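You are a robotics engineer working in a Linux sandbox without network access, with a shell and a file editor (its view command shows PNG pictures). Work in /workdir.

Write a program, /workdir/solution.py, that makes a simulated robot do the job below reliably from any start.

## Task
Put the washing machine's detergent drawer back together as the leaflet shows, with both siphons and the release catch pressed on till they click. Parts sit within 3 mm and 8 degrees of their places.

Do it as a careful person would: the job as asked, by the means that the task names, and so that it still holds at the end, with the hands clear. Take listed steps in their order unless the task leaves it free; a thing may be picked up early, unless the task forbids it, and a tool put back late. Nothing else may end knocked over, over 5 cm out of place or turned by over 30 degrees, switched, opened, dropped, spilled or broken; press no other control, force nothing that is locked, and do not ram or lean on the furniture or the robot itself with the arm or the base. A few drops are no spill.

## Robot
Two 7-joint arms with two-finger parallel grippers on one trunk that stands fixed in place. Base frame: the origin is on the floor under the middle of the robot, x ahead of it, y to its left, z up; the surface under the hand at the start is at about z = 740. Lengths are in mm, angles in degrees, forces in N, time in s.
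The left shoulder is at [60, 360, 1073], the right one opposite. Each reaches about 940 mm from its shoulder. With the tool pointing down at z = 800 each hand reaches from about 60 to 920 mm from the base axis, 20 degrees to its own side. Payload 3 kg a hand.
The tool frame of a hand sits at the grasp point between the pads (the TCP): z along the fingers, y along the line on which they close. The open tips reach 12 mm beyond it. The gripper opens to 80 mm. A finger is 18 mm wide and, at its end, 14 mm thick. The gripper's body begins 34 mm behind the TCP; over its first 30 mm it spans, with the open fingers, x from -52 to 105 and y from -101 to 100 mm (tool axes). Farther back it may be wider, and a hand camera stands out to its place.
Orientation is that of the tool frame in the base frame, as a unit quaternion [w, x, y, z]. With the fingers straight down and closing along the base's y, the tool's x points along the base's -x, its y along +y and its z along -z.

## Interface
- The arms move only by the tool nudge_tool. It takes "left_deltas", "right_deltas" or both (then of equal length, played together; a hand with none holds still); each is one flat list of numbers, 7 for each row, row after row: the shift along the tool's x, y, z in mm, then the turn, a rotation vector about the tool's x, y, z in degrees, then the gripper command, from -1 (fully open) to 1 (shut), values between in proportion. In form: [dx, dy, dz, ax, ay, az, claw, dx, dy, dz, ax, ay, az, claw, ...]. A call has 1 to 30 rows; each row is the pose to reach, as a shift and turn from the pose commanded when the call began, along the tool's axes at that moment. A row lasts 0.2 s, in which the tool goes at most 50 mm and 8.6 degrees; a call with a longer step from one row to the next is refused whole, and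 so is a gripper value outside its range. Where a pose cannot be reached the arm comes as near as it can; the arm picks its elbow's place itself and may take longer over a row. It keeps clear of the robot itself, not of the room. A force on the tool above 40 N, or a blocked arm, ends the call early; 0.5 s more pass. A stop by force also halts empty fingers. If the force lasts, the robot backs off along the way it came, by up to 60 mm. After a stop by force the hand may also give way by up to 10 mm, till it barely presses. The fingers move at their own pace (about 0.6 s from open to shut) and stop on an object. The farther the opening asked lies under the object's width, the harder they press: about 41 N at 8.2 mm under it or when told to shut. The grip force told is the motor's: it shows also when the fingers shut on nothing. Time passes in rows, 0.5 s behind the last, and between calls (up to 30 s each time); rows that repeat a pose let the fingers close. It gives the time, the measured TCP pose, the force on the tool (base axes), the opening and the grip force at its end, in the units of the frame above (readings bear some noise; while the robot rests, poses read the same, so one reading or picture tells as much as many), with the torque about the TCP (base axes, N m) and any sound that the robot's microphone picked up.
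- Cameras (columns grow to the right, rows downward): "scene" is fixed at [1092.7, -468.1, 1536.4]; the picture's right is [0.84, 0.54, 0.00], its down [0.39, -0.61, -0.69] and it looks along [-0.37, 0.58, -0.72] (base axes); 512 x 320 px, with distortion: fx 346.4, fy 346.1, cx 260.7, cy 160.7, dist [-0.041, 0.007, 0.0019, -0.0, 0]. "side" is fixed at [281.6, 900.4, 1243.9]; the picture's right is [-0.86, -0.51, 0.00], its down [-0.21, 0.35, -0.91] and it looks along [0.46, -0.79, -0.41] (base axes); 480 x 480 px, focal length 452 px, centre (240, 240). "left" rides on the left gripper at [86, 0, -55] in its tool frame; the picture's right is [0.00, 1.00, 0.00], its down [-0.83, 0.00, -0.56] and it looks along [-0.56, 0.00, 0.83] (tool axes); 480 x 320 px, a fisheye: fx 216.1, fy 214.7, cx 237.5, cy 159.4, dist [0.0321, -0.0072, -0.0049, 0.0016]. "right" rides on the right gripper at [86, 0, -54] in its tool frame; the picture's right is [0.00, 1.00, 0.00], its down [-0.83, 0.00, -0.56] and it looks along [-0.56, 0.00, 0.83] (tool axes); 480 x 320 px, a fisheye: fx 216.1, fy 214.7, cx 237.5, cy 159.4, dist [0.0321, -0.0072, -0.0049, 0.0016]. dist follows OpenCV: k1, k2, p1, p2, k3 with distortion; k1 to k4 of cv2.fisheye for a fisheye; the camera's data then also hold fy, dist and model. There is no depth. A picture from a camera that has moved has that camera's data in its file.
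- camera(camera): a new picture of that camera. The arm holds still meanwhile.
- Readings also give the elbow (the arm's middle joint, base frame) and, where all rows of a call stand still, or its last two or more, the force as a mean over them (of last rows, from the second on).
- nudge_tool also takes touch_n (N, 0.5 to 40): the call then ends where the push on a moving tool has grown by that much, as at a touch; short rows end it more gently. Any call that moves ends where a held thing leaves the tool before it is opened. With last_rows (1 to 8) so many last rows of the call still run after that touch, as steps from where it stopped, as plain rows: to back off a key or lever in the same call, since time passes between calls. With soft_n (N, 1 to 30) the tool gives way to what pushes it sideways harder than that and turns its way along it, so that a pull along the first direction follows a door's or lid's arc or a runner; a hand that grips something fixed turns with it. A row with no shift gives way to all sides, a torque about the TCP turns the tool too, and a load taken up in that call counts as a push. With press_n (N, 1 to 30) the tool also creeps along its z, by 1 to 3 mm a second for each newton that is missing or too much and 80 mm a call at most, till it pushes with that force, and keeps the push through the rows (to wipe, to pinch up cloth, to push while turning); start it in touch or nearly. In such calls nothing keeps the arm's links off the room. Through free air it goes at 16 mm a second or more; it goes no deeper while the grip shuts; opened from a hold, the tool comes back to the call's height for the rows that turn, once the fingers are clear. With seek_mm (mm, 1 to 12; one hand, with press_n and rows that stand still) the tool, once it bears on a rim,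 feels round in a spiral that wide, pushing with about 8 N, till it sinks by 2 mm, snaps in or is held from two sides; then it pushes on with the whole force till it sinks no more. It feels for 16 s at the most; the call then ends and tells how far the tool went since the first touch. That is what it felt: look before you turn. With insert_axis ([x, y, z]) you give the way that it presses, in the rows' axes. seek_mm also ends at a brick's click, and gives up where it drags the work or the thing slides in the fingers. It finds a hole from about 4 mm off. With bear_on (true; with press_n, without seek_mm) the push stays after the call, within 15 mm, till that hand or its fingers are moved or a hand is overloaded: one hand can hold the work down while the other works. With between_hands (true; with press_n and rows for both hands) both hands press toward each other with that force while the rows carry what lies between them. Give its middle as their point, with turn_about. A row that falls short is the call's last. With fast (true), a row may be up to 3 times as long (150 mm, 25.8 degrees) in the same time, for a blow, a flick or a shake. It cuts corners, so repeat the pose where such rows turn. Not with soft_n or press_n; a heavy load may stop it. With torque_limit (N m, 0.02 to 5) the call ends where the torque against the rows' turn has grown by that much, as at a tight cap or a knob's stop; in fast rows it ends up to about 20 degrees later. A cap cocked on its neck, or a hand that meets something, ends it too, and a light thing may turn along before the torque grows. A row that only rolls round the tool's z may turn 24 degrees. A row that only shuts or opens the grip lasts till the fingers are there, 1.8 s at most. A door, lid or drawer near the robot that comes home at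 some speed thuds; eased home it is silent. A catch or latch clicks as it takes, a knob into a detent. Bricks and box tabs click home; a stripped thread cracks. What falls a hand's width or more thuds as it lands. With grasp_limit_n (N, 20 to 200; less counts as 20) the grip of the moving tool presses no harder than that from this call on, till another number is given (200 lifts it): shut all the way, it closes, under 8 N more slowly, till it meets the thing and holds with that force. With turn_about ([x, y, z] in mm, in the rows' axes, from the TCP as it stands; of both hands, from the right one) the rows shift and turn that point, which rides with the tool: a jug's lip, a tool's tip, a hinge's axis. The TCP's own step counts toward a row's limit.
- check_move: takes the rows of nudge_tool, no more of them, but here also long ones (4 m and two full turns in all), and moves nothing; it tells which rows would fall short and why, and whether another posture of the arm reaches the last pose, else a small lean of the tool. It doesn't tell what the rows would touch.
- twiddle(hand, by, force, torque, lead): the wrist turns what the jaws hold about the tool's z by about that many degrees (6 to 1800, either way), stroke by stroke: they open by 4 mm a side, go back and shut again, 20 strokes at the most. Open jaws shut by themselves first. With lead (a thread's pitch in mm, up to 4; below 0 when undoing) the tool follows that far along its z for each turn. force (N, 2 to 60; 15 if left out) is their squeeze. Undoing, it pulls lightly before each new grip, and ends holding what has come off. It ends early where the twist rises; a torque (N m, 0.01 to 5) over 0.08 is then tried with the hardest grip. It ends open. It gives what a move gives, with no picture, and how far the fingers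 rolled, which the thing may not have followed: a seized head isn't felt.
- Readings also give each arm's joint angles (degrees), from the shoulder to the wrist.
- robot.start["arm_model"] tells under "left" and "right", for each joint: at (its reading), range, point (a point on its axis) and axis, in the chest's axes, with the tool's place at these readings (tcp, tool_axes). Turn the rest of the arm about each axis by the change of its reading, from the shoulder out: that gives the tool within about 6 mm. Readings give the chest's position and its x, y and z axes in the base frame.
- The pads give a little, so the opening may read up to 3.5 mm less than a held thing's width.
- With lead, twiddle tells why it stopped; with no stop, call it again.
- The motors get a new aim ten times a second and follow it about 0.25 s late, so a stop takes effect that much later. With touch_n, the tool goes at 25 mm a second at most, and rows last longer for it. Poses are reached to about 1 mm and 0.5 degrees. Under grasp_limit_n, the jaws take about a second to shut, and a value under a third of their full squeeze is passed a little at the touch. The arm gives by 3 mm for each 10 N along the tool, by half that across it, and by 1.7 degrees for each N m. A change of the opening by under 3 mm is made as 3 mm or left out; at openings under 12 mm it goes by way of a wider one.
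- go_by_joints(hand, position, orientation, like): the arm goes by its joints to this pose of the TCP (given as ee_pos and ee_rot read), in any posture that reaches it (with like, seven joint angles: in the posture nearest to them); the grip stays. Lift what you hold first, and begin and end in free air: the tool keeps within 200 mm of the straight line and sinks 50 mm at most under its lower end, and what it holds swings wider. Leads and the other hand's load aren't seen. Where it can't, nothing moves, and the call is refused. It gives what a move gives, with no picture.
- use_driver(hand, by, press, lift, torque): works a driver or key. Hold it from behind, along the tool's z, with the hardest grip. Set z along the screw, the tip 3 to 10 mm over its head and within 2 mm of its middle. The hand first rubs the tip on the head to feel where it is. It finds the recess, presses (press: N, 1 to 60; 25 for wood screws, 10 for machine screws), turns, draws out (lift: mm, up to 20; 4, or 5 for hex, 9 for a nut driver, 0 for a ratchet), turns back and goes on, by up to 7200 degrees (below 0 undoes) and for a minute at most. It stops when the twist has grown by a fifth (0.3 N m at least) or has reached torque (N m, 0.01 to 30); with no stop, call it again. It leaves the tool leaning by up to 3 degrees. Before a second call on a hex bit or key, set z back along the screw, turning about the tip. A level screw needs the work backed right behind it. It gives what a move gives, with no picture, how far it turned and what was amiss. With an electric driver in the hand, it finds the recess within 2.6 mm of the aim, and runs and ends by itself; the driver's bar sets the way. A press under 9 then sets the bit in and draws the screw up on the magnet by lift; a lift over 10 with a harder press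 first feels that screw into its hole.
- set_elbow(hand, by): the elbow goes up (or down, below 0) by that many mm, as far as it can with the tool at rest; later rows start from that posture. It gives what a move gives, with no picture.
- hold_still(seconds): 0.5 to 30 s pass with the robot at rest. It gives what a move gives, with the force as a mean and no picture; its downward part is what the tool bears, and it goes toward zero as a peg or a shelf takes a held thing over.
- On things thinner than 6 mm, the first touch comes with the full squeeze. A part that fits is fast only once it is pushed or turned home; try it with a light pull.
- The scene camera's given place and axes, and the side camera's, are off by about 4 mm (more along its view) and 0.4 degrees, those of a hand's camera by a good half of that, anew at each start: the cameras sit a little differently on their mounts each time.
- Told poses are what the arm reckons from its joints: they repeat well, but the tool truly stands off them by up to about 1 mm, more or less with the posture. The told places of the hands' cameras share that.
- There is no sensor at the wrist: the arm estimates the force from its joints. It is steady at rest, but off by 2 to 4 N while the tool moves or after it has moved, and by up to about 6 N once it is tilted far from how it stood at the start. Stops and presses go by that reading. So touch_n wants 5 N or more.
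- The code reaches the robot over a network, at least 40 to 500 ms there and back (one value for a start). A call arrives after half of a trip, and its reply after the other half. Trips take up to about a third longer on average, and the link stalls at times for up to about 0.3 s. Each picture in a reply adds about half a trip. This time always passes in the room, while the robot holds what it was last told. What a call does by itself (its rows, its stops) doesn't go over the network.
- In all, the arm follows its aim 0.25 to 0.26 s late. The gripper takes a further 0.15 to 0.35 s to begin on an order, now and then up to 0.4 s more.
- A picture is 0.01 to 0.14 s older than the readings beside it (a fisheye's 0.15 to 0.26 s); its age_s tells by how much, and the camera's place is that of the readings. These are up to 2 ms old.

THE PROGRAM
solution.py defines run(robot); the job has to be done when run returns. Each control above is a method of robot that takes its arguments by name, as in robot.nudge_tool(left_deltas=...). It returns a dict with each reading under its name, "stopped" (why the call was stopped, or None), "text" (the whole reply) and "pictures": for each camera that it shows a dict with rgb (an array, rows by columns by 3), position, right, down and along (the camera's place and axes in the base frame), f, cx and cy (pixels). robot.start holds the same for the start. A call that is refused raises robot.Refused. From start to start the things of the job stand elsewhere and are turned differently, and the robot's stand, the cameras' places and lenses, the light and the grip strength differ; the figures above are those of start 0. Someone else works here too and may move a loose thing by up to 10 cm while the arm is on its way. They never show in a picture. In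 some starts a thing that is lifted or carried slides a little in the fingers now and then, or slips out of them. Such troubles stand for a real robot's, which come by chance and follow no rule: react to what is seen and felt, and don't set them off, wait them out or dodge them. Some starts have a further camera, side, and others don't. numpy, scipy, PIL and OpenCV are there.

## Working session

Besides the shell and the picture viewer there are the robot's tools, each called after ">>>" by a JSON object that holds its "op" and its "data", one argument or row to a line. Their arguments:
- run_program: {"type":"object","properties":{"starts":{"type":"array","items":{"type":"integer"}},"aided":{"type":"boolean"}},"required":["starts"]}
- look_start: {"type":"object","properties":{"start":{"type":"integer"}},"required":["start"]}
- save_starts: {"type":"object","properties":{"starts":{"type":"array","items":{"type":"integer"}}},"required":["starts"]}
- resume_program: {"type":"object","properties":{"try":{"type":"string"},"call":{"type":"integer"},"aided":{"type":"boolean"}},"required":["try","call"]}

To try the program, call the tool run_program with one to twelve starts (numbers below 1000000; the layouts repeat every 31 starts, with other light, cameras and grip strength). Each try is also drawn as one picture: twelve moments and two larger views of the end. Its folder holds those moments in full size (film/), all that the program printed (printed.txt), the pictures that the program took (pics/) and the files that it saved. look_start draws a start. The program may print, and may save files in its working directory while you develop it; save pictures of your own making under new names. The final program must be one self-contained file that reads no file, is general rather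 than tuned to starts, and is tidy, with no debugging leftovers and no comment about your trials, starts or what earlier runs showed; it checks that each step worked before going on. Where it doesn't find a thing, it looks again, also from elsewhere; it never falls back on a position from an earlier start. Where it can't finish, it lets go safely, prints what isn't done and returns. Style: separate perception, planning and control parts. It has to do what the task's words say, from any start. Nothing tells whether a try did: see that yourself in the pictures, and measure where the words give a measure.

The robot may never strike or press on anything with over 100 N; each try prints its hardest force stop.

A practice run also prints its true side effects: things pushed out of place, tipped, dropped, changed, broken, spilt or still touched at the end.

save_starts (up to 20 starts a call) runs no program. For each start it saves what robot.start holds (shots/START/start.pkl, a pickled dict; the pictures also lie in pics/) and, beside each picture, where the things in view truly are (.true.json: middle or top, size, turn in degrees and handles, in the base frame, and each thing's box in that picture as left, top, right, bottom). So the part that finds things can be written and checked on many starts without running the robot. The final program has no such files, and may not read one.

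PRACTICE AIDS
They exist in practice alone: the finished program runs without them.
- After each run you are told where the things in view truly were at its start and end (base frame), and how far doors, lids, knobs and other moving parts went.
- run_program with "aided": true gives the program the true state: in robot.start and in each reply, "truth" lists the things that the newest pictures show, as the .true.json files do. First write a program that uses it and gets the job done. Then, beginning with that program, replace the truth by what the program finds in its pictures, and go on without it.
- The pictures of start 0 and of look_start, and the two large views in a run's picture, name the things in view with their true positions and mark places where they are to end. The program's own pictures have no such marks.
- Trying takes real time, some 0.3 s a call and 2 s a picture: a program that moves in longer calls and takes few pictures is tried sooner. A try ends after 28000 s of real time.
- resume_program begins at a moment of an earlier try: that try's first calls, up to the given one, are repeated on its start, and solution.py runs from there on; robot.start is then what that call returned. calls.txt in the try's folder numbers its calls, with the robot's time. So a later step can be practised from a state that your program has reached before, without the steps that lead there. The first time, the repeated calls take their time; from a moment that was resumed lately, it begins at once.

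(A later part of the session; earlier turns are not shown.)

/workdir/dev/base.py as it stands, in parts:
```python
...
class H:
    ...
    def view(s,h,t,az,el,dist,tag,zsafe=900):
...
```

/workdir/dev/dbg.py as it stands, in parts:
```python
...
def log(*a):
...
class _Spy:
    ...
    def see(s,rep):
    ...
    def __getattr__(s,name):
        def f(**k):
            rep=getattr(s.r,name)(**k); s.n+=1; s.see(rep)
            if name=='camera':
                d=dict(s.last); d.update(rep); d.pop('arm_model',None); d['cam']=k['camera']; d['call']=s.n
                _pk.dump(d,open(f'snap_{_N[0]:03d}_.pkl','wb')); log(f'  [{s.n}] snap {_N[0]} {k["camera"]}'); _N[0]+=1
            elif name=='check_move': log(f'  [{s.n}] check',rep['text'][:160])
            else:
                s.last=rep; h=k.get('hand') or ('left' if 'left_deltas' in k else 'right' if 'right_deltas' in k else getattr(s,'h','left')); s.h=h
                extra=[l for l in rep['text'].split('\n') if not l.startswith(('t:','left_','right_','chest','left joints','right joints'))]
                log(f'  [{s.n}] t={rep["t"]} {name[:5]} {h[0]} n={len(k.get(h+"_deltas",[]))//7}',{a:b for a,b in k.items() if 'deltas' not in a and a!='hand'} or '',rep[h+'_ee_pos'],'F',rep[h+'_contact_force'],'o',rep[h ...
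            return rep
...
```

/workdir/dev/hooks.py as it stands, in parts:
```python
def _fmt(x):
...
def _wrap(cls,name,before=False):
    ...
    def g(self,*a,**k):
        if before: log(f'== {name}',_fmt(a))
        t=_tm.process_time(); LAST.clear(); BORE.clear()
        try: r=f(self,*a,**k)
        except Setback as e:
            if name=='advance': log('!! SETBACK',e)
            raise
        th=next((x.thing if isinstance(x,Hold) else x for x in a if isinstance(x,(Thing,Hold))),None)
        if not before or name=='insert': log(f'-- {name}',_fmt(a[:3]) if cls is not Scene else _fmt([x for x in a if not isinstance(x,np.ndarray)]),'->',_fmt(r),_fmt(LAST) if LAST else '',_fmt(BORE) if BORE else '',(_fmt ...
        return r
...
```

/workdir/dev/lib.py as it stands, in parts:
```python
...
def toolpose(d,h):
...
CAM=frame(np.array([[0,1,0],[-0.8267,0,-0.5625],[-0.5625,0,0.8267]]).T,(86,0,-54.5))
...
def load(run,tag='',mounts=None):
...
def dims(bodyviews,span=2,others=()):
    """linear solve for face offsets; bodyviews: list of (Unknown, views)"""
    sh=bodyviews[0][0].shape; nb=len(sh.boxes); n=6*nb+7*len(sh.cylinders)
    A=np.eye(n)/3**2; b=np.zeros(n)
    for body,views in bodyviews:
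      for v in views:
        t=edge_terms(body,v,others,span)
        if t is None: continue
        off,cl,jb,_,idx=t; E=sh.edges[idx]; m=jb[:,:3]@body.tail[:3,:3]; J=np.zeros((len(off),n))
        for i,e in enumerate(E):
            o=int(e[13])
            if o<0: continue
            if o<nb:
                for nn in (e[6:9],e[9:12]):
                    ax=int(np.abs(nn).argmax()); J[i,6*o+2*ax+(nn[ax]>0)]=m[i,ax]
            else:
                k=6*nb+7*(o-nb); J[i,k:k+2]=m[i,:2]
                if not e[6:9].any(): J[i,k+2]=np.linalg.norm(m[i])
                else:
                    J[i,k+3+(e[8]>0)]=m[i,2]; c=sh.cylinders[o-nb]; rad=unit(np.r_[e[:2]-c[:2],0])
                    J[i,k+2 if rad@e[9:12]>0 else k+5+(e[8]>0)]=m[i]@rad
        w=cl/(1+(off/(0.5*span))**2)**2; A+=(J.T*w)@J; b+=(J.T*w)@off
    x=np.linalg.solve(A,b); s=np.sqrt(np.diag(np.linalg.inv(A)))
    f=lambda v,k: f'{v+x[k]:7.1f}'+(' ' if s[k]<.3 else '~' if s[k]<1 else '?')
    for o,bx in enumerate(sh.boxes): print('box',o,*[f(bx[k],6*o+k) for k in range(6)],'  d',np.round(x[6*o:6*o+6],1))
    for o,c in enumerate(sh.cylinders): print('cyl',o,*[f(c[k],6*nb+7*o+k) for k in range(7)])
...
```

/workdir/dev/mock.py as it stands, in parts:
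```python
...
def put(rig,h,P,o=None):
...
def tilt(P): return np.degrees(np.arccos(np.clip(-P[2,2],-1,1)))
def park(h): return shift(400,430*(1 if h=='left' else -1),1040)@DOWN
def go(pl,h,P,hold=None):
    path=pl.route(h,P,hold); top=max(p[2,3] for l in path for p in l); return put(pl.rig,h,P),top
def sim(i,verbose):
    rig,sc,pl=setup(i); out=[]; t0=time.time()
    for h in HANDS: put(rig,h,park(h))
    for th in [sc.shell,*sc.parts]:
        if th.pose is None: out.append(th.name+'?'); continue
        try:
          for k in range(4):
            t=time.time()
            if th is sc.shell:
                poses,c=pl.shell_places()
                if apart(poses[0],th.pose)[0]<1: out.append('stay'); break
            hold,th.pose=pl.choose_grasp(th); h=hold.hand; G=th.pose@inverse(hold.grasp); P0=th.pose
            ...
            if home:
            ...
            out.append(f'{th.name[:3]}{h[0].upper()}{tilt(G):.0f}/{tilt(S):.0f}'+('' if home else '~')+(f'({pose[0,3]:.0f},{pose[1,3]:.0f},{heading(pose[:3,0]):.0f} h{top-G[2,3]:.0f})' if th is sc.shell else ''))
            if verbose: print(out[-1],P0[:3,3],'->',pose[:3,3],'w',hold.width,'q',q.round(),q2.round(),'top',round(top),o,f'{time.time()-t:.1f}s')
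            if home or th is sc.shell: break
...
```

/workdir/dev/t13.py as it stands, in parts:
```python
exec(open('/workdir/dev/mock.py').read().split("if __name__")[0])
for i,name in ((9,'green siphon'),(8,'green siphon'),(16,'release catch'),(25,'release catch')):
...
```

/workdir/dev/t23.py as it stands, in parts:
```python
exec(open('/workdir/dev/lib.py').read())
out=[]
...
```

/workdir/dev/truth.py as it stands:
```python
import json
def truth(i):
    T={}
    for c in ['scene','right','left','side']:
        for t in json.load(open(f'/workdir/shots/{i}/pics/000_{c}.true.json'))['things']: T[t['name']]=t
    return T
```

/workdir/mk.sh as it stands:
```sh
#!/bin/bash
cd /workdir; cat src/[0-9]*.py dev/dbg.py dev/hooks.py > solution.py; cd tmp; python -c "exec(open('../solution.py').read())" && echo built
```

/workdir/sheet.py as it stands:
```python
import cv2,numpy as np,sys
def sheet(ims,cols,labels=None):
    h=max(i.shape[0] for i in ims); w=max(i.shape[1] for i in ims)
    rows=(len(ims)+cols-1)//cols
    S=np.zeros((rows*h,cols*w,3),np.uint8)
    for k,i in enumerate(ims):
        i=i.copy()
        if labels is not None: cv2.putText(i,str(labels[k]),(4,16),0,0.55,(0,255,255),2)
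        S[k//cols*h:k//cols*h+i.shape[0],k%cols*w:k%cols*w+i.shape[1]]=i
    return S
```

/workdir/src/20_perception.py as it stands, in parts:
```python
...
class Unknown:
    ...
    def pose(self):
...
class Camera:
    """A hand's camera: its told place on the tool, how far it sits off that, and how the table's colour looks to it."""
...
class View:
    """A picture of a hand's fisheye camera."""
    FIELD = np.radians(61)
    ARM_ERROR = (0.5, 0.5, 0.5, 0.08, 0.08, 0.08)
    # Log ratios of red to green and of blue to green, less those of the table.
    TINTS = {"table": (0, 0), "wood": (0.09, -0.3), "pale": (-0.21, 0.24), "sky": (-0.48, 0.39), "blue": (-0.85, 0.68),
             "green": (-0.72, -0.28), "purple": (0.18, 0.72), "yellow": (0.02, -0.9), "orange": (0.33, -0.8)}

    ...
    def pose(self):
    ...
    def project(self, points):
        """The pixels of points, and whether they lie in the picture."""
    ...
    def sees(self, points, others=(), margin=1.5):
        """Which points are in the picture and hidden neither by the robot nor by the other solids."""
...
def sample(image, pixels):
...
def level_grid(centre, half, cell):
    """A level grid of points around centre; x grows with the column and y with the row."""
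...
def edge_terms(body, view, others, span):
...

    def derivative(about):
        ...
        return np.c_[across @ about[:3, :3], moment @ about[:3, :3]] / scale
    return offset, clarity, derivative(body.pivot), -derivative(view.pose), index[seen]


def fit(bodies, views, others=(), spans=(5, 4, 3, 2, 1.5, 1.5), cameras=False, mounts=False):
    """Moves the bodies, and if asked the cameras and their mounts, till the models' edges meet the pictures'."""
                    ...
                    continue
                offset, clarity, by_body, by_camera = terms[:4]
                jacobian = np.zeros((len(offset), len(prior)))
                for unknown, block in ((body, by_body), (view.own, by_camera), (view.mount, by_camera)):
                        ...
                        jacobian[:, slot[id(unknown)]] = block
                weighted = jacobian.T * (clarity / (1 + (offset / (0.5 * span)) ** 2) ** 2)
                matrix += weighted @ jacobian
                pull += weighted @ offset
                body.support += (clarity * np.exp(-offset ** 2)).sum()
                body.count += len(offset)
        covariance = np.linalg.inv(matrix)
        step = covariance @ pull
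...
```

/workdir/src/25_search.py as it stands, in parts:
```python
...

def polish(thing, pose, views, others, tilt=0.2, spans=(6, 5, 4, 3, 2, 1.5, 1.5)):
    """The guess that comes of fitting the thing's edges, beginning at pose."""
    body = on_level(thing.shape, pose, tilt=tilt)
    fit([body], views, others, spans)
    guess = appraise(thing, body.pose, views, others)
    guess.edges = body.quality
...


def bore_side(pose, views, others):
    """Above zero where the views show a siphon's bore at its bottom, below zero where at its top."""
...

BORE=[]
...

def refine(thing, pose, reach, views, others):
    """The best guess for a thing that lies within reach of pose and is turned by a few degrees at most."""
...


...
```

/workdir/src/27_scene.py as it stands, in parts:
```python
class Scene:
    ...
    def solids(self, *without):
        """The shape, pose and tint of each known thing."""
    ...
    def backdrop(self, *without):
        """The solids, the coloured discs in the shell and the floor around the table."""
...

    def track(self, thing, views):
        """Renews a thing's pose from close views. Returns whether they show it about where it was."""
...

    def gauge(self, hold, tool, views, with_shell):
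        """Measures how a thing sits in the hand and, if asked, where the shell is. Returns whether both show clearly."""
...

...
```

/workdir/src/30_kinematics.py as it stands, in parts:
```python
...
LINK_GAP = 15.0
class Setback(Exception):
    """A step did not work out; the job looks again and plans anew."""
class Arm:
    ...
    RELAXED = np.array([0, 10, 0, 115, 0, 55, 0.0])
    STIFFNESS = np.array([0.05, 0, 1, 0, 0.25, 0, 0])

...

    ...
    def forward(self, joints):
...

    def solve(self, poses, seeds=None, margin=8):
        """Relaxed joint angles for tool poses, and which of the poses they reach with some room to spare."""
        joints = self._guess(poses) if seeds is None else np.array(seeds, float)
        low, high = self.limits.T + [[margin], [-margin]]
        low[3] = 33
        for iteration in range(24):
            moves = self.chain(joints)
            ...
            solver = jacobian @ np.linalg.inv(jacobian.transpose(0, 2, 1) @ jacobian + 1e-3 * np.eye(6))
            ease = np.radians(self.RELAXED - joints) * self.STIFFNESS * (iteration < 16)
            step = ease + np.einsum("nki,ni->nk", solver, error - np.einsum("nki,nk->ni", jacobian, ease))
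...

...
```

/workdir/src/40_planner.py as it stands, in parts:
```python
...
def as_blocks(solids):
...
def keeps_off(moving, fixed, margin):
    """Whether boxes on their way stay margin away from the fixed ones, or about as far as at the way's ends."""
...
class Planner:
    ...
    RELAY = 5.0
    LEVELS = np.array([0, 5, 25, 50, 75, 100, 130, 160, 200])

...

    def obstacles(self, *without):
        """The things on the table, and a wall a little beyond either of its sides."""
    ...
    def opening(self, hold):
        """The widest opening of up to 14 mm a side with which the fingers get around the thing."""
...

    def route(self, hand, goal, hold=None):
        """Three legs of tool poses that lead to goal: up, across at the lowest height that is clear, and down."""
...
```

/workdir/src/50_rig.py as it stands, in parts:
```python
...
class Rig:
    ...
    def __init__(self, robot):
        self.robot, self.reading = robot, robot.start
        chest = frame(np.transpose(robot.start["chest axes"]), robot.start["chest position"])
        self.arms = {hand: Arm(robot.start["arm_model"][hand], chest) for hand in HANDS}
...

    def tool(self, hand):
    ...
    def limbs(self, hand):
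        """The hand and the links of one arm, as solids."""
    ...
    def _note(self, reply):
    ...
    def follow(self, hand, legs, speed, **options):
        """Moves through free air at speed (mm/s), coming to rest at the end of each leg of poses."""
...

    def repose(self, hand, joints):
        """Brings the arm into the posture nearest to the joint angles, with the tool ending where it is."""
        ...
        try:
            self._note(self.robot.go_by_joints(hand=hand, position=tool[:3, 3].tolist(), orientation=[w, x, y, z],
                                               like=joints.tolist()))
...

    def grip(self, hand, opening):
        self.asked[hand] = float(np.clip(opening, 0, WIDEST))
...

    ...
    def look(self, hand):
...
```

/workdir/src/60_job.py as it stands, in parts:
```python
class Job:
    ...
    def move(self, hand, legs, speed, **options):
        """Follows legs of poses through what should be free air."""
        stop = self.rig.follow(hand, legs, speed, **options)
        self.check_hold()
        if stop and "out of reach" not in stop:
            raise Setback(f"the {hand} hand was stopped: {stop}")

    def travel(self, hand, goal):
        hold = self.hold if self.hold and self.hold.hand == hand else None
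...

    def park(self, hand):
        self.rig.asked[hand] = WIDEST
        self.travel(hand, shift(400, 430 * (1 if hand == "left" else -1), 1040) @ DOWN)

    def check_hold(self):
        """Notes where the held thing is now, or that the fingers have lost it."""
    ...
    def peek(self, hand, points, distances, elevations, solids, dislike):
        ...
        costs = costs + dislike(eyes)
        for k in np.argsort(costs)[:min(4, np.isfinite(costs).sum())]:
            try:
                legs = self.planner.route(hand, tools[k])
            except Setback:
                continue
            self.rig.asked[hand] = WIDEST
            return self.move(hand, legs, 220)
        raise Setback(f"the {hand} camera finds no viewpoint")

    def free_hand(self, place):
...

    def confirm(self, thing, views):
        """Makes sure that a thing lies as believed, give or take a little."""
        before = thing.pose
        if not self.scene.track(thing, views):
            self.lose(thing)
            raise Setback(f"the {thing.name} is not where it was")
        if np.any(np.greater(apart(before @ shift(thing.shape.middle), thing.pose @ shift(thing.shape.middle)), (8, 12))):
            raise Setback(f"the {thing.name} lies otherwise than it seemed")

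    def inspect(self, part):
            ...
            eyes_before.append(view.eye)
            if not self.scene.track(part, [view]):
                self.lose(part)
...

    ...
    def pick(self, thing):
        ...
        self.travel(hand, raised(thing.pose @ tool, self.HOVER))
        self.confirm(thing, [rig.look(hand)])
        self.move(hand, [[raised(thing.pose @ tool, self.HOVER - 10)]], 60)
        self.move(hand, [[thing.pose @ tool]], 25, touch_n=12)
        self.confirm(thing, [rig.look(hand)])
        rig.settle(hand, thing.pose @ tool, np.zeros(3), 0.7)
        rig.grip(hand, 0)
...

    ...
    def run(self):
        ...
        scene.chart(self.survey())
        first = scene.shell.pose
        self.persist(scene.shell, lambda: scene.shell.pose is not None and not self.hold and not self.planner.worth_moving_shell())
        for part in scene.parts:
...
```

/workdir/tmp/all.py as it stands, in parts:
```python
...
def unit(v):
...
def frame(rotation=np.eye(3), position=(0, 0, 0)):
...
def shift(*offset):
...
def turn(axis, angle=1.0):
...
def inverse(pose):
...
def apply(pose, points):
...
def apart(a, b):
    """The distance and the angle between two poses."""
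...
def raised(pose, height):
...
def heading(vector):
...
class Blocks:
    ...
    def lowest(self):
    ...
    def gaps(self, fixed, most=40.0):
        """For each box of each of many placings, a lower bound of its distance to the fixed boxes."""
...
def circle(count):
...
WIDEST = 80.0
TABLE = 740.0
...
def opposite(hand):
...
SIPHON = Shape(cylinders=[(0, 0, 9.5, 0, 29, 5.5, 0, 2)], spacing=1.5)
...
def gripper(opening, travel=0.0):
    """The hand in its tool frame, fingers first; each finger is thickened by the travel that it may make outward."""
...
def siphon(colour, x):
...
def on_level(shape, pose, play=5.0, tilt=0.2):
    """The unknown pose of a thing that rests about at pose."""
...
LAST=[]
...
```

View /workdir/tmp/a.png

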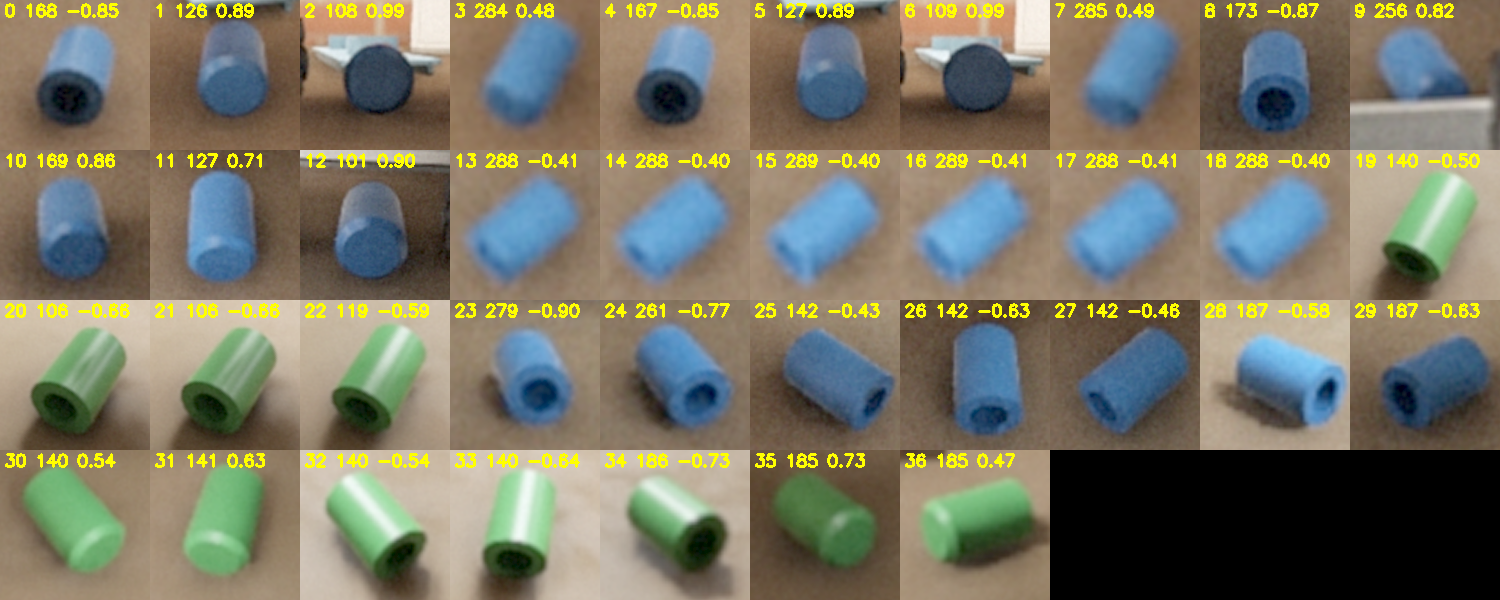

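```bash
cd /workdir && python - <<'E'
s=open('src/20_perception.py').read()
s=s.replace('''    return offset, clarity, derivative(body.pivot), -derivative(view.pose), index[seen]
''','''    return offset, clarity, derivative(body.pivot), -derivative(view.pose), index[seen], contour[seen]
''')
s=s.replace('''                offset, clarity, by_body, by_camera = terms[:4]
''','''                offset, clarity, by_body, by_camera, _, contour = terms
''')
s=s.replace('''                weighted = jacobian.T * (clarity / (1 + (offset / (0.5 * span)) ** 2) ** 2)
                matrix += weighted @ jacobian
''','''                weights = clarity / (1 + (offset / (0.5 * span)) ** 2) ** 2
                weighted = jacobian.T * weights
                weighted -= np.outer(weighted @ contour, weights * contour) / (weights @ contour + View.HALO ** -2)
                matrix += weighted @ jacobian
''')
s=s.replace('''    ARM_ERROR = (0.5, 0.5, 0.5, 0.08, 0.08, 0.08)
''','''    ARM_ERROR = (0.5, 0.5, 0.5, 0.08, 0.08, 0.08)
    # By how many pixels blur and shading may make a thing's whole contour seem wider or narrower.
    HALO = 1.0
''')
open('src/20_perception.py','w').write(s)
s=open('dev/lib.py').read()
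s=s.replace("off,cl,jb,_,idx=t;","off,cl,jb,_,idx,_=t;")
open('dev/lib.py','w').write(s)
E
cat > dev/t24.py <<'E'
exec(open('/workdir/dev/lib.py').read())
D=pickle.load(open('tmp/bores.pkl','rb')); th=siphon('blue',0); rng=np.random.default_rng(0)
def metric(pose,view,others=()):
    for z,side in ((0,1),(29,-1)):
        offset=view.eye-apply(pose,(0,0,z)); facing=-side*unit(offset)@pose[:3,2]
        if facing>0.3:
            centres=level_grid((0,0,z),1.5,0.75).reshape(-1,1,3)
            inner,outer=(sample(view.lab,view.project(apply(pose,centres+r*circle(16)))[0])[...,0] for r in (4,7))
            st=(outer-inner)/(outer+5)
            return np.median(st,1)[12],np.median(st,1).max(),np.percentile(st,30,axis=1).max(),np.percentile(np.abs(st),30,axis=1).max(),np.percentile(np.abs(st),70,axis=1).min()
    return (0,)*5
for i,(d,h,m,tt,P,name,run,n) in enumerate(D):
    c=Camera(CAM); c.mount.delta=m; v=View(d['pictures'][h],c,[(gripper(d[k+'_opening']),toolpose(d,k)) for k in('left','right')])
    mid=apply(P,SIPHON.middle); o=[]
    for Q in (P,P@th.reversal):
        b=on_level(SIPHON,shift(*rng.normal(0,1,2),0)@Q,play=2); v.own.delta=np.zeros(6); fit([b],[v],spans=(5,4,3,2,1.5),cameras=True)
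        o+=[np.array(metric(b.pose,v)),round(b.quality,2),(apply(b.pose,SIPHON.middle)-mid)[:2].round(1)]
    f=unit(v.eye-mid)@P[:3,2]
    print(i,'BORE ' if f<0 else 'solid',round(np.linalg.norm(v.eye-mid)),round(f,2),*o)
E
python dev/t24.py
```

```text
0 BORE  168 -0.85 [0.48 0.48 0.43 0.43 0.41] 0.7 [-1.5  0.2] [0.45 0.47 0.42 0.42 0.41] 0.66 [-0.3  0.4]
1 solid 126 0.89 [-0.05  0.05  0.    0.1   0.11] 0.31 [ 0.9 -1.4] [-0.01  0.06  0.02  0.08  0.13] 0.19 [ 1.2 -0.7]
2 solid 108 0.99 [-0.13 -0.02 -0.13  0.17  0.19] 0.24 [-0.3 -1. ] [-0.13 -0.04 -0.15  0.15  0.2 ] 0.28 [ 0.3 -0.9]
3 solid 284 0.48 [0.08 0.1  0.08 0.1  0.09] 0.71 [ 1.2 -0.4] [0.08 0.1  0.07 0.1  0.08] 0.62 [ 2.1 -0.4]
4 BORE  167 -0.85 [0.53 0.53 0.46 0.46 0.39] 0.75 [-1.8  0.1] [0.5  0.52 0.46 0.46 0.4 ] 0.7 [-0.4  0.4]
5 solid 127 0.89 [-0.03  0.04  0.01  0.14  0.1 ] 0.39 [ 2.4 -0.9] [-0.09  0.03 -0.    0.14  0.13] 0.25 [-1.  -1.2]
6 solid 109 0.99 [-0.12 -0.05 -0.13  0.11  0.15] 0.4 [ 1.2 -0.6] [-0.12 -0.04 -0.13  0.13  0.14] 0.33 [ 0.9 -0.6]
7 solid 285 0.49 [0.07 0.09 0.06 0.09 0.09] 0.71 [ 1.4 -0.5] [0.07 0.08 0.05 0.09 0.08] 0.62 [ 2.  -0.5]
8 BORE  173 -0.87 [0.66 0.66 0.6  0.6  0.5 ] 0.78 [-0.6  0.5] [0.64 0.66 0.61 0.61 0.37] 0.7 [-1.5  1. ]
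9 solid 256 0.82 [-0.04  0.17 -0.04  0.21  0.08] 0.56 [-0.9  0.7] [0.12 0.28 0.06 0.24 0.15] 0.55 [0.9 0.9]
10 solid 169 0.86 [0.   0.12 0.01 0.17 0.18] 0.59 [-0.2  1.2] [0.05 0.12 0.03 0.13 0.14] 0.58 [1.9 1.3]
11 solid 127 0.71 [ 0.01  0.11 -0.02  0.08  0.07] 0.65 [0.4 1.1] [ 0.03  0.14 -0.    0.07  0.14] 0.65 [1.5 1.3]
12 solid 101 0.9 [-0.03  0.04 -0.04  0.1   0.11] 0.47 [1.5 1.5] [-0.08 -0.   -0.08  0.09  0.11] 0.19 [-0.  -0.4]
13 BORE  288 -0.41 [0.04 0.06 0.04 0.04 0.05] 0.22 [-0.3  2.3] [0.03 0.04 0.03 0.03 0.03] 0.12 [-1.8  1.4]
14 BORE  288 -0.4 [0.04 0.06 0.04 0.04 0.05] 0.21 [-0.1  2.3] [0.03 0.03 0.02 0.03 0.03] 0.1 [ 0.4 -2.4]
15 BORE  289 -0.4 [0.02 0.04 0.03 0.03 0.04] 0.2 [ 1.5 -2. ] [0.03 0.05 0.01 0.05 0.06] 0.15 [ 5.8 -0.5]
16 BORE  289 -0.41 [0.03 0.06 0.04 0.04 0.02] 0.18 [0.9 0.5] [-0.02  0.01 -0.    0.05  0.04] 0.18 [3.7 3.9]
17 BORE  288 -0.41 [0.03 0.04 0.03 0.03 0.02] 0.21 [ 1.8 -2.4] [0.02 0.03 0.02 0.03 0.02] 0.1 [1.8 2.7]
18 BORE  288 -0.4 [0.04 0.05 0.04 0.04 0.04] 0.19 [ 1.4 -0.4] [ 0.01  0.02 -0.    0.03  0.04] 0.14 [ 5.3 -1.7]
19 BORE  140 -0.5 [0.52 0.56 0.46 0.46 0.44] 0.52 [-0.1  2. ] [0.38 0.49 0.41 0.41 0.38] 0.42 [0.7 1.5]
20 BORE  106 -0.66 [0.22 0.4  0.27 0.27 0.24] 0.26 [1.5 0.5] [0.17 0.38 0.19 0.27 0.19] 0.18 [1.6 0. ]
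21 BORE  106 -0.66 [0.56 0.58 0.47 0.47 0.34] 0.54 [-0.1  2.1] [0.42 0.55 0.41 0.41 0.25] 0.36 [1.3 1.4]
22 BORE  119 -0.59 [0.53 0.55 0.42 0.42 0.37] 0.48 [-0.2  2. ] [0.28 0.48 0.37 0.37 0.32] 0.31 [1.  1.1]
23 BORE  279 -0.9 [0.53 0.54 0.49 0.49 0.46] 0.82 [-1.3 -1.1] [0.48 0.55 0.49 0.49 0.37] 0.73 [-1.9  0.3]
24 BORE  261 -0.77 [0.54 0.54 0.4  0.4  0.37] 0.77 [-1.4 -1.1] [0.38 0.52 0.38 0.38 0.2 ] 0.69 [-2.2 -0.6]
25 BORE  142 -0.43 [0.35 0.47 0.43 0.43 0.28] 0.31 [-1.9  0.7] [-0.07 -0.04 -0.11  0.1   0.14] 0.37 [-0.7 -2. ]
26 BORE  142 -0.63 [-0.02  0.16  0.07  0.17  0.22] 0.19 [ 0.9 -0.7] [0.35 0.51 0.43 0.43 0.21] 0.6 [-3.3 -0.3]
27 BORE  142 -0.46 [0.05 0.29 0.16 0.16 0.08] 0.44 [-2.6 -1.3] [0.04 0.31 0.16 0.16 0.1 ] 0.52 [-2.  -1.4]
28 BORE  187 -0.58 [0.3  0.51 0.36 0.36 0.3 ] 0.39 [-2.1  1. ] [-0.11  0.   -0.19  0.12  0.19] 0.33 [ 0.4 -2.7]
29 BORE  187 -0.63 [0.21 0.38 0.34 0.34 0.17] 0.34 [-2.  -1.3] [0.33 0.5  0.45 0.45 0.22] 0.52 [-2.4 -1.4]
30 solid 140 0.54 [-0.05 -0.   -0.03  0.08  0.1 ] 0.6 [ 1.2 -1.8] [-0.08 -0.05 -0.09  0.08  0.11] 0.36 [ 0.4 -1.3]
31 solid 141 0.63 [-0.05  0.01 -0.04  0.1   0.11] 0.57 [ 1.9 -0.8] [-0.14 -0.03 -0.09  0.07  0.09] 0.37 [0.3 0.3]
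32 BORE  140 -0.54 [0.59 0.61 0.53 0.53 0.49] 0.5 [-0.7  0.7] [0.45 0.59 0.5  0.5  0.43] 0.41 [-0.   0.3]
33 BORE  140 -0.64 [0.59 0.6  0.54 0.54 0.5 ] 0.57 [-1.6 -0.3] [0.51 0.59 0.52 0.52 0.5 ] 0.44 [-0.8 -0.9]
34 BORE  186 -0.73 [0.55 0.63 0.48 0.48 0.48] 0.51 [-0.2  1.5] [0.53 0.61 0.47 0.47 0.49] 0.55 [-0.2  1.7]
35 solid 185 0.73 [-0.12 -0.01 -0.06  0.15  0.16] 0.54 [ 1.1 -2.4] [-0.03  0.03 -0.04  0.13  0.07] 0.56 [ 2.1 -2.8]
36 solid 185 0.47 [-0.03 -0.02 -0.04  0.05  0.05] 0.57 [2.3 0.7] [-0.04 -0.02 -0.05  0.04  0.09] 0.21 [-0.6 -0.6]
```

```bash
cd /workdir && python - <<'E'
s=open('src/20_perception.py').read()
a=s.index('                weights = clarity / (1 + (offset'); b=s.index('        covariance = np.linalg.inv(matrix)')
s=s[:a]+'''                rest = offset
                for _ in range(2):
                    weights = clarity / (1 + (rest / (0.5 * span)) ** 2) ** 2
                    halo = weights * contour / (weights @ contour + View.HALO ** -2)
                    rest = offset - contour * (halo @ offset).clip(-View.HALO, View.HALO)
                weighted = jacobian.T * weights
                weighted -= np.outer(weighted @ contour, halo)
                matrix += weighted @ jacobian
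                pull += weighted @ offset
                body.support += clarity @ np.exp(-rest ** 2)
                body.count += len(offset)
'''+s[b:]
s=s.replace("HALO = 1.0","HALO = 0.6")
open('src/20_perception.py','w').write(s)
s=open('src/25_search.py').read()
a=s.index('def bore_side('); b=s.index('def refine(')
s=s[:a]+'''def bore_side(pose, view, others):
    """Above zero where the view shows a siphon's bore at its bottom, below zero where at its top.

    An end has the bore if a small disc on it is darker than the ring around that, on nearly all sides."""
    side = 1 if apply(inverse(pose), view.eye)[2] < 0 else -1
    end = (0, 0, SIPHON.size[2] * (side < 0))
    offset = view.eye - apply(pose, end)
    facing = -side * unit(offset) @ pose[:3, 2]
    if facing < 0.5 or view.sees(apply(pose, end + 7 * circle(16)), others).mean() < 0.9:
        return 0.0
    centres = level_grid(end, 1.5, 0.75).reshape(-1, 1, 3)
    inner, outer = (sample(view.lab, view.project(apply(pose, centres + r * circle(16)))[0])[..., 0] for r in (4, 7))
    step = np.percentile((outer - inner) / (outer + 5), 30, axis=1).max()
    LAST.append(("bore", side, facing, np.linalg.norm(offset), step))
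    return side * np.clip(step / 0.14 - 1, -1, 1) * min(1, facing * 250 / np.linalg.norm(offset)) ** 3


'''+s[b:]
open('src/25_search.py','w').write(s)
E
python dev/t24.py | cut -c1-150 | head -13; python dev/t10.py q 011_start31 011_start33 011_start37 011_start38 011_start40 009_start27
```

```text
0 BORE  168 -0.85 [0.48 0.48 0.43 0.43 0.41] 0.7 [-1.5  0.2] [0.45 0.47 0.42 0.42 0.41] 0.66 [-0.3  0.4]
1 solid 126 0.89 [-0.05  0.05  0.01  0.1   0.12] 0.33 [ 0.9 -1.4] [-0.01  0.06  0.02  0.08  0.13] 0.2 [ 1.2 -0.7]
2 solid 108 0.99 [-0.13 -0.04 -0.16  0.15  0.2 ] 0.47 [ 0.3 -0.9] [-0.12 -0.03 -0.13  0.15  0.18] 0.48 [ 1.5 -0.7]
3 solid 284 0.48 [0.08 0.1  0.08 0.1  0.09] 0.71 [ 1.2 -0.4] [0.08 0.1  0.07 0.1  0.08] 0.62 [ 2.1 -0.4]
4 BORE  167 -0.85 [0.53 0.53 0.46 0.46 0.39] 0.75 [-1.8  0.1] [0.5  0.52 0.46 0.46 0.4 ] 0.7 [-0.4  0.4]
5 solid 127 0.89 [-0.04  0.04  0.    0.14  0.1 ] 0.41 [ 2.4 -0.9] [-0.09  0.03 -0.01  0.14  0.13] 0.25 [-1.  -1.2]
6 solid 109 0.99 [-0.12 -0.04 -0.13  0.11  0.14] 0.51 [ 1.6 -0.5] [-0.1  -0.03 -0.11  0.12  0.13] 0.5 [ 1.7 -0.6]
7 solid 285 0.49 [0.07 0.09 0.06 0.09 0.09] 0.71 [ 1.4 -0.5] [0.07 0.08 0.05 0.09 0.08] 0.63 [ 2.  -0.5]
8 BORE  173 -0.87 [0.66 0.66 0.6  0.6  0.5 ] 0.78 [-0.6  0.5] [0.64 0.66 0.61 0.61 0.36] 0.71 [-1.5  1. ]
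9 solid 256 0.82 [-0.04  0.16 -0.04  0.21  0.08] 0.55 [-0.9  0.6] [0.12 0.29 0.06 0.23 0.15] 0.55 [0.9 1. ]
10 solid 169 0.86 [0.01 0.12 0.01 0.17 0.18] 0.59 [-0.2  1.3] [0.04 0.11 0.02 0.13 0.14] 0.59 [1.9 1.3]
11 solid 127 0.71 [ 0.01  0.11 -0.03  0.08  0.07] 0.65 [0.4 1.1] [ 0.03  0.14 -0.    0.07  0.14] 0.65 [1.5 1.3]
12 solid 101 0.9 [-0.04  0.04 -0.03  0.1   0.11] 0.48 [1.7 1.4] [-0.08 -0.   -0.08  0.1   0.11] 0.19 [ 0.  -0.4]
011_start31 table [ 360. -610.] [1110.  700.] leaflet (array([950.83, 101.98]), -4) 10.4
011_start31 17.3s
011_start33 table [ 360. -610.] [1110.  710.] leaflet (array([935.95,  98.18]), -4) 9.7
011_start33 16.8s
011_start37 table [ 360. -710.] [1110.  600.] leaflet (array([ 929.63, -116.41]), 0) 10.6
011_start37 18.6s
011_start38 table [ 360. -710.] [1110.  610.] leaflet (array([ 938.49, -170.73]), 9) 10.4
011_start38 18.1s
011_start40 table [ 360. -610.] [1110.  710.] leaflet (array([918.19,  97.46]), -2) 9.1
011_start40 15.4s
009_start27 table [ 410. -710.] [1110.  610.] leaflet (array([981.83, -84.98]), -15) 9.7
009_start27 17.2s
```

```bash
cd /workdir && python - <<'E'
s=open('src/25_search.py').read()
s=s.replace('''def polish(thing, pose, views, others, tilt=0.2, spans=(6, 5, 4, 3, 2, 1.5, 1.5)):
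    """The guess that comes of fitting the thing's edges, beginning at pose."""
    body = on_level(thing.shape, pose, tilt=tilt)
    fit([body], views, others, spans)
''','''def polish(thing, pose, views, others, play=5.0):
    """The guess that comes of fitting the thing's edges, beginning at pose."""
    body = on_level(thing.shape, pose, play)
    fit([body], views, others, spans=(6, 5, 4, 3, 2, 1.5, 1.5))
''')
open('src/25_search.py','w').write(s)

s=open('src/27_scene.py').read()
a=s.index('    def track('); b=s.index('    def gauge(')
s=s[:a]+'''    def track(self, thing, view):
        """Renews a thing's pose from a close view. Returns whether that shows it about where it was."""
        others = self.backdrop(thing)
        guess, moved = polish(thing, thing.pose, [view], others, play=1.5), refine(thing, thing.pose, 20, [view], others)
        LAST.extend([guess, moved])
        if moved.sound and moved.edges > guess.edges + 0.12:
            guess = moved
        if guess.edges < 0.27:
            return False
        self.put(thing, guess.pose)
        if thing.reversal is not None:
            thing.facing += bore_side(thing.pose, view, others)
            if thing.facing < 0:
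                thing.pose, thing.facing = thing.pose @ thing.reversal, -thing.facing
        return True

'''+s[b:]
open('src/27_scene.py','w').write(s)

s=open('src/30_kinematics.py').read()
s=s.replace("def solve(self, poses, seeds=None, margin=8):","def solve(self, poses, seeds=None, margin=8, relaxed=True):")
s=s.replace("* self.STIFFNESS * (iteration < 16)","* self.STIFFNESS * (relaxed and iteration < 16)")
s=s.replace('''        low[3] = 33
''','''        low[3] += 3.4 * margin
''')
s=s.replace('''        """Relaxed joint angles for tool poses, and which of the poses they reach with some room to spare."""''','''        """Joint angles for tool poses, relaxed or near the seeds, and which poses they reach with a margin to their limits."""''')
open('src/30_kinematics.py','w').write(s)

s=open('src/40_planner.py').read()
a=s.index('    def route(')
s=s[:a]+'''    def _straight(self, hand, start, end, bow):
        """Tool poses and postures along a line that bows toward the shoulder, with the wrist kept from winding up."""
        arm = self.rig.arms[hand]
        first, last = self.rig.joints(hand), arm.solve(end[None])[0][0]
        winding = np.unwrap(heading(np.array([start, *arm.forward(np.linspace(first, last, 24)), end])[:, :3, 1].T), period=360)
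        spin, way = winding[-1] - winding[0], end[:3, 3] - start[:3, 3]
        lean = Rotation.from_matrix((turn(Z, -spin) @ end @ inverse(start))[:3, :3]).as_rotvec(degrees=True)
        shares = np.linspace(0, 1, 2 + int(max(np.linalg.norm(way) / 15, (abs(spin) + np.linalg.norm(lean)) / 5)))
        path = np.array([frame((turn(Z, s * spin) @ turn(lean, s) @ start)[:3, :3], start[:3, 3] + s * way) for s in shares])
        path[:, :2, 3] += bow * np.sin(np.pi * shares)[:, None] * unit(arm.shoulder[:2] - path[:, :2, 3].mean(0))
        joints, reached = arm.solve(path, first + shares[:, None] * (last - first), margin=2, relaxed=False)
        return path, joints, reached.all()

    def _swing(self, hand, start, end, goal):
        """Tool poses and postures on the way by the joints from start to end, from where the goal is reached at ease."""
        arm = self.rig.arms[hand]
        seeds = [self.rig.joints(hand), arm.solve(goal[None])[0][0]]
        ends, reached = arm.solve(np.array([start, end]), seeds, margin=2, relaxed=False)
        joints = np.linspace(*ends, 2 + int(np.ptp(ends, axis=0).max() / 3))
        return arm.forward(joints), joints, reached.all()

    def routes(self, hand, goal, hold=None):
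        """Clear ways to the goal that lead up, across and down, the best first.

        Each is given as the tool poses on the way across and, if the arm is to go by its joints, the posture at its end."""
        arm, start, heavy = self.rig.arms[hand], self.rig.tool(hand), hold and hold.thing is self.scene.shell
        things, other = self.obstacles(*([hold.thing] if hold else [])), as_blocks(self.rig.limbs(opposite(hand)))
        hand_shape = gripper(max(self.rig.opening(hand), self.rig.asked[hand]))

        def load(path):
            return as_blocks([(hand_shape, path), *([(hold.thing.shape, path @ hold.grasp)] if hold else [])])
        distance, angle = apart(start, goal)
        bows = (0, 100, -100) if heavy else (0, None, 100) if distance < 150 and angle < 50 else (None, 0, 100, -100, 200)
        for bow, level in itertools.product(bows, min(start[2, 3], goal[2, 3]) + self.LEVELS):
            first, last = (raised(pose, max(0, level - pose[2, 3])) for pose in (start, goal))
            path, joints, reached = self._swing(hand, first, last, goal) if bow is None else self._straight(hand, first, last, bow)
            moving, links = load(path), as_blocks(arm.solids(joints))
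            if not reached or moving.lowest().min() < TABLE + (4 if heavy else 45 if bow is None else 20):
                continue
            if moving.gaps(things).min() < 40 if bow is None else not keeps_off(moving, things, 20):
                continue
            whole = np.concatenate([np.linspace(start, first, 8), path, np.linspace(last, goal, 8)])
            if keeps_off(load(whole), other, 25) and keeps_off(links, things, LINK_GAP) and keeps_off(links, other, 10):
                yield [first, *path[1:-1], last], joints[-1] if bow is None else None
'''
s=s.replace("LEVELS = np.array([0, 5, 25, 50, 75, 100, 130, 160, 200])","LEVELS = np.array([0, 5, 25, 50, 75, 100, 130, 160, 200, 250])")
open('src/40_planner.py','w').write(s)

s=open('src/50_rig.py').read()
a=s.index('    def repose('); b=s.index('    def grip(')
s=s[:a]+'''    def swing(self, hand, goal, joints):
        """Goes to the goal by the joints, ending in that posture. Returns why it was stopped or refused, if it was."""
        x, y, z, w = Rotation.from_matrix(goal[:3, :3]).as_quat().tolist()
        try:
            stop = self._note(self.robot.go_by_joints(hand=hand, position=goal[:3, 3].tolist(), orientation=[w, x, y, z],
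                                                      like=joints.tolist()))
        except self.robot.Refused as refusal:
            LAST.append(refusal)
            return "refused"
        self.aims[hand] = self.tool(hand) if stop else goal
        return stop

'''+s[b:]
open('src/50_rig.py','w').write(s)

s=open('src/60_job.py').read()
a=s.index('    def travel('); b=s.index('    def park(')
s=s[:a]+'''    def reach(self, hand, goal):
        """Takes the first clear route to the goal that the robot accepts. Returns whether there was one."""
        hold = self.hold if self.hold and self.hold.hand == hand else None
        speed = 220 if hold is None else 80 if hold.thing is self.scene.shell else 160
        for path, joints in self.planner.routes(hand, goal, hold):
            if joints is None:
                self.move(hand, [path[:1], path[1:], [goal]], speed)
                return True
            self.move(hand, [path[:1]], speed)
            stop = self.rig.swing(hand, path[-1], joints)
            if stop != "refused":
                self.heed(hand, stop)
                self.move(hand, [[goal]], speed)
                return True
        return False

    def travel(self, hand, goal):
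        if max(apart(self.rig.tool(hand), goal)) > 2 and not self.reach(hand, goal):
            raise Setback(f"there is no clear way for the {hand} hand")

'''+s[b:]
s=s.replace('''        stop = self.rig.follow(hand, legs, speed, **options)
        self.check_hold()
''','''        self.heed(hand, self.rig.follow(hand, legs, speed, **options))

    def heed(self, hand, stop):
        self.check_hold()
''')
s=s.replace('''        for k in np.argsort(costs)[:min(4, np.isfinite(costs).sum())]:
            try:
                legs = self.planner.route(hand, tools[k])
            except Setback:
                continue
            self.rig.asked[hand] = WIDEST
            return self.move(hand, legs, 220)
        raise Setback(f"the {hand} camera finds no viewpoint")
''','''        self.rig.asked[hand] = WIDEST
        if not any(self.reach(hand, tools[k]) for k in np.argsort(costs)[:min(5, np.isfinite(costs).sum())]):
            raise Setback(f"the {hand} camera finds no viewpoint")
''')
s=s.replace('''    def confirm(self, thing, views):''','''    def confirm(self, thing, view):''').replace("self.scene.track(thing, views)","self.scene.track(thing, view)").replace("self.scene.track(part, [view])","self.scene.track(part, view)")
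s=s.replace('''        self.confirm(thing, [rig.look(hand)])
        self.move(hand, [[raised(thing.pose @ tool, self.HOVER - 10)]], 60)
        self.move(hand, [[thing.pose @ tool]], 25, touch_n=12)
        self.confirm(thing, [rig.look(hand)])
''','''        for last_time in (False, True):
            self.confirm(thing, rig.look(hand))
            self.move(hand, [[raised(thing.pose @ tool, self.HOVER - 10)]], 60)
            self.move(hand, [[thing.pose @ tool]], 25, touch_n=12)
            before = thing.pose
            if last_time or (self.scene.track(thing, rig.look(hand)) and alike(thing, before, 4, 8)):
                break
            self.move(hand, [[raised(rig.aims[hand], self.HOVER)]], 60)
            if not alike(thing, before, 30, 30):
                raise Setback(f"the {thing.name} lies otherwise than it seemed")
''')
s=s.replace('''        if np.any(np.greater(apart(before @ shift(thing.shape.middle), thing.pose @ shift(thing.shape.middle)), (8, 12))):''','''        if not alike(thing, before, 8, 12):''')
s=s.replace("self.confirm(thing, [rig.look(hand)])","self.confirm(thing, rig.look(hand))")
s='''def alike(thing, pose, distance, angle):
    """Whether a thing is within that distance and angle of a pose."""
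    return np.all(np.less(apart(pose @ shift(thing.shape.middle), thing.pose @ shift(thing.shape.middle)), (distance, angle)))


'''+s
s=s.replace("        first = scene.shell.pose\n","")
open('src/60_job.py','w').write(s)
s=open('dev/hooks.py').read()
s=s.replace("; BORE.clear()","").replace("_fmt(BORE) if BORE else '',","")
open('dev/hooks.py','w').write(s)
s=open('dev/dbg.py').read()
s=s.replace('''            rep=getattr(s.r,name)(**k); s.n+=1; s.see(rep)''','''            try: rep=getattr(s.r,name)(**k)
            except s.Refused as e: log('!! REFUSED',name,e); raise
            s.n+=1; s.see(rep)''')
s=s.replace('''{a:b for a,b in k.items() if 'deltas' not in a and a!='hand'} or \'\'''','''{a:np.round(b).tolist() if a=='like' else b for a,b in k.items() if 'deltas' not in a and a not in('hand','position','orientation')} or \'\'''')
open('dev/dbg.py','w').write(s)
s=open('dev/mock.py').read()
s=s.replace('''    path=pl.route(h,P,hold); top=max(p[2,3] for l in path for p in l); return put(pl.rig,h,P),top''','''    pl.rig.asked[h]=pl.rig.opening(h); r=next(pl.routes(h,P,hold),None)
    if r is None: raise Setback('no route '+h)
    top=max(p[2,3] for p in r[0]); return put(pl.rig,h,P),top+(0 if r[1] is None else 0.5)''').replace("'top',round(top)","'top',round(top,1)")
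open('dev/mock.py','w').write(s)
E
./mk.sh && python dev/mock.py v 3 | cut -c1-220
```

```text
built
sheR0/0~(520,20,90 h5) [740.24  11.24 740.  ] -> [520.  20. 740.] w 3 q [  27.   59.    1.   72.   -1.   50. -107.] [  36.   33.    1.  120.   -2.   27. -141.] top 781.5  2.2s
bluL30/60~ [687.42 261.52 749.5 ] -> [520. 280. 740.] w 19 q [ 26.  43. -12. 126.  15. -16.  10.] [ 6. 51.  1. 89.  5. 99.  5.] top 917.1  4.8s
bluL0/0 [520. 280. 740.] -> [520.  -53.5 744. ] w 19 q [  9.  24.   0. 142.  -1.  14. -35.] [ 40.  34.   2. 111.  -2.  34.  43.] top 870.0 obs 3.6 [  59.8  -233.58  136.88] 1.5s
greR30/60~ [ 696.46 -377.99  749.5 ] -> [ 640. -440.  740.] w 19 q [ -8.  42.   4. 126.  -7. -18.  -3.] [-29.  49.   7.  97.  50.  74.  35.] top 887.1  5.4s
greR0/0 [ 640. -440.  740.] -> [520.   36.5 744. ] w 19 q [ -8.  36.  -0. 118.   0.  27. -53.] [ 39.  33.   2. 114.  -2.  33.  42.] top 867.5 obs 3.9 [224.37 124.26 245.55] 1.3s
covL0/0 [828. 292. 740.] -> [520.   -8.5 773. ] w 31 q [  6.  57.   0.  77.  -0.  46. -62.] [ 40.  34.   2. 112.  -2.  35.  43.] top 863.5 obs 3.9 [251.58 -67.41 236.55] 0.4s
relR10/10 [ 839. -182.  740.] -> [520. 114. 768.] w 26 q [13. 65.  0. 63. -1. 42.  1.] [ 41.  36.   5. 107.   9.  30. -53.] top 870.5 obs 3.7 [  0.   235.64 142.88] 0.5s
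sieR0/0 [ 797. -344.  746.] -> [471. 105. 743.] w 12 q [  1.  54.   0.  77.  -0.  49. -15.] [  47.   30.    2.  112.   -2.   38. -130.] top 901.8 obs 4.4 [ 79.75 297.64 205.19] 0.6s
gatR0/0 [ 777. -277.  746.] -> [569.  20. 743.] w 12 q [ 6. 51.  0. 82. -0. 47. -9.] [ 35.  32.   1. 108.  -1.  40.  38.] top 901.0 obs 4.3 [ 79.75 297.64 205.19] 0.6s
basR0/0 [ 567. -270.  740.] -> [471.  -61.5 743. ] w 12 q [  10.   25.    0.  133.   -0.   22. -119.] [ 34.  16.   2. 136.  -1.  28.  37.] top 891.0 obs 3.9 [225.56 130.23 259.55] 0.7s
froL0/0 [691.64 455.63 740.  ] -> [ 520.  -113.3  740. ] w 16 q [  -8.   39.   -0.  105.    0.   36. -123.] [  45.   36.    2.  100.   -1.   44. -133.] top 929.0 obs 3.5 [ 166.62 -174.62  185.88] 0.5s
3 sheR0/0~(520,20,90 h5) bluL30/60~ bluL0/0 greR30/60~ greR0/0 covL0/0 relR10/10 sieR0/0 gatR0/0 basR0/0 froL0/0 18s
```

```bash
cd /workdir && sed -i 's/        low\[3\] += 3.4 \* margin/        low[3] = self.STRETCHED + margin/' src/30_kinematics.py && sed -i 's/^    STIFFNESS = np.array(\[0.05, 0, 1, 0, 0.25, 0, 0\])/&\n    STRETCHED = 26.0/' src/30_kinematics.py && ./mk.sh && cat > lg <<'E'
#!/bin/bash
# lg RUN [from] [to]: the log without the calls
grep -v "^  \[" /workdir/runs/$1/log.txt | sed 's/  */ /g; s/ [0-9.]*s$//' | cut -c1-${W:-230} | sed -n "${2:-1},${3:-9999}p"
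E
chmod +x lg
```

```text
built
```

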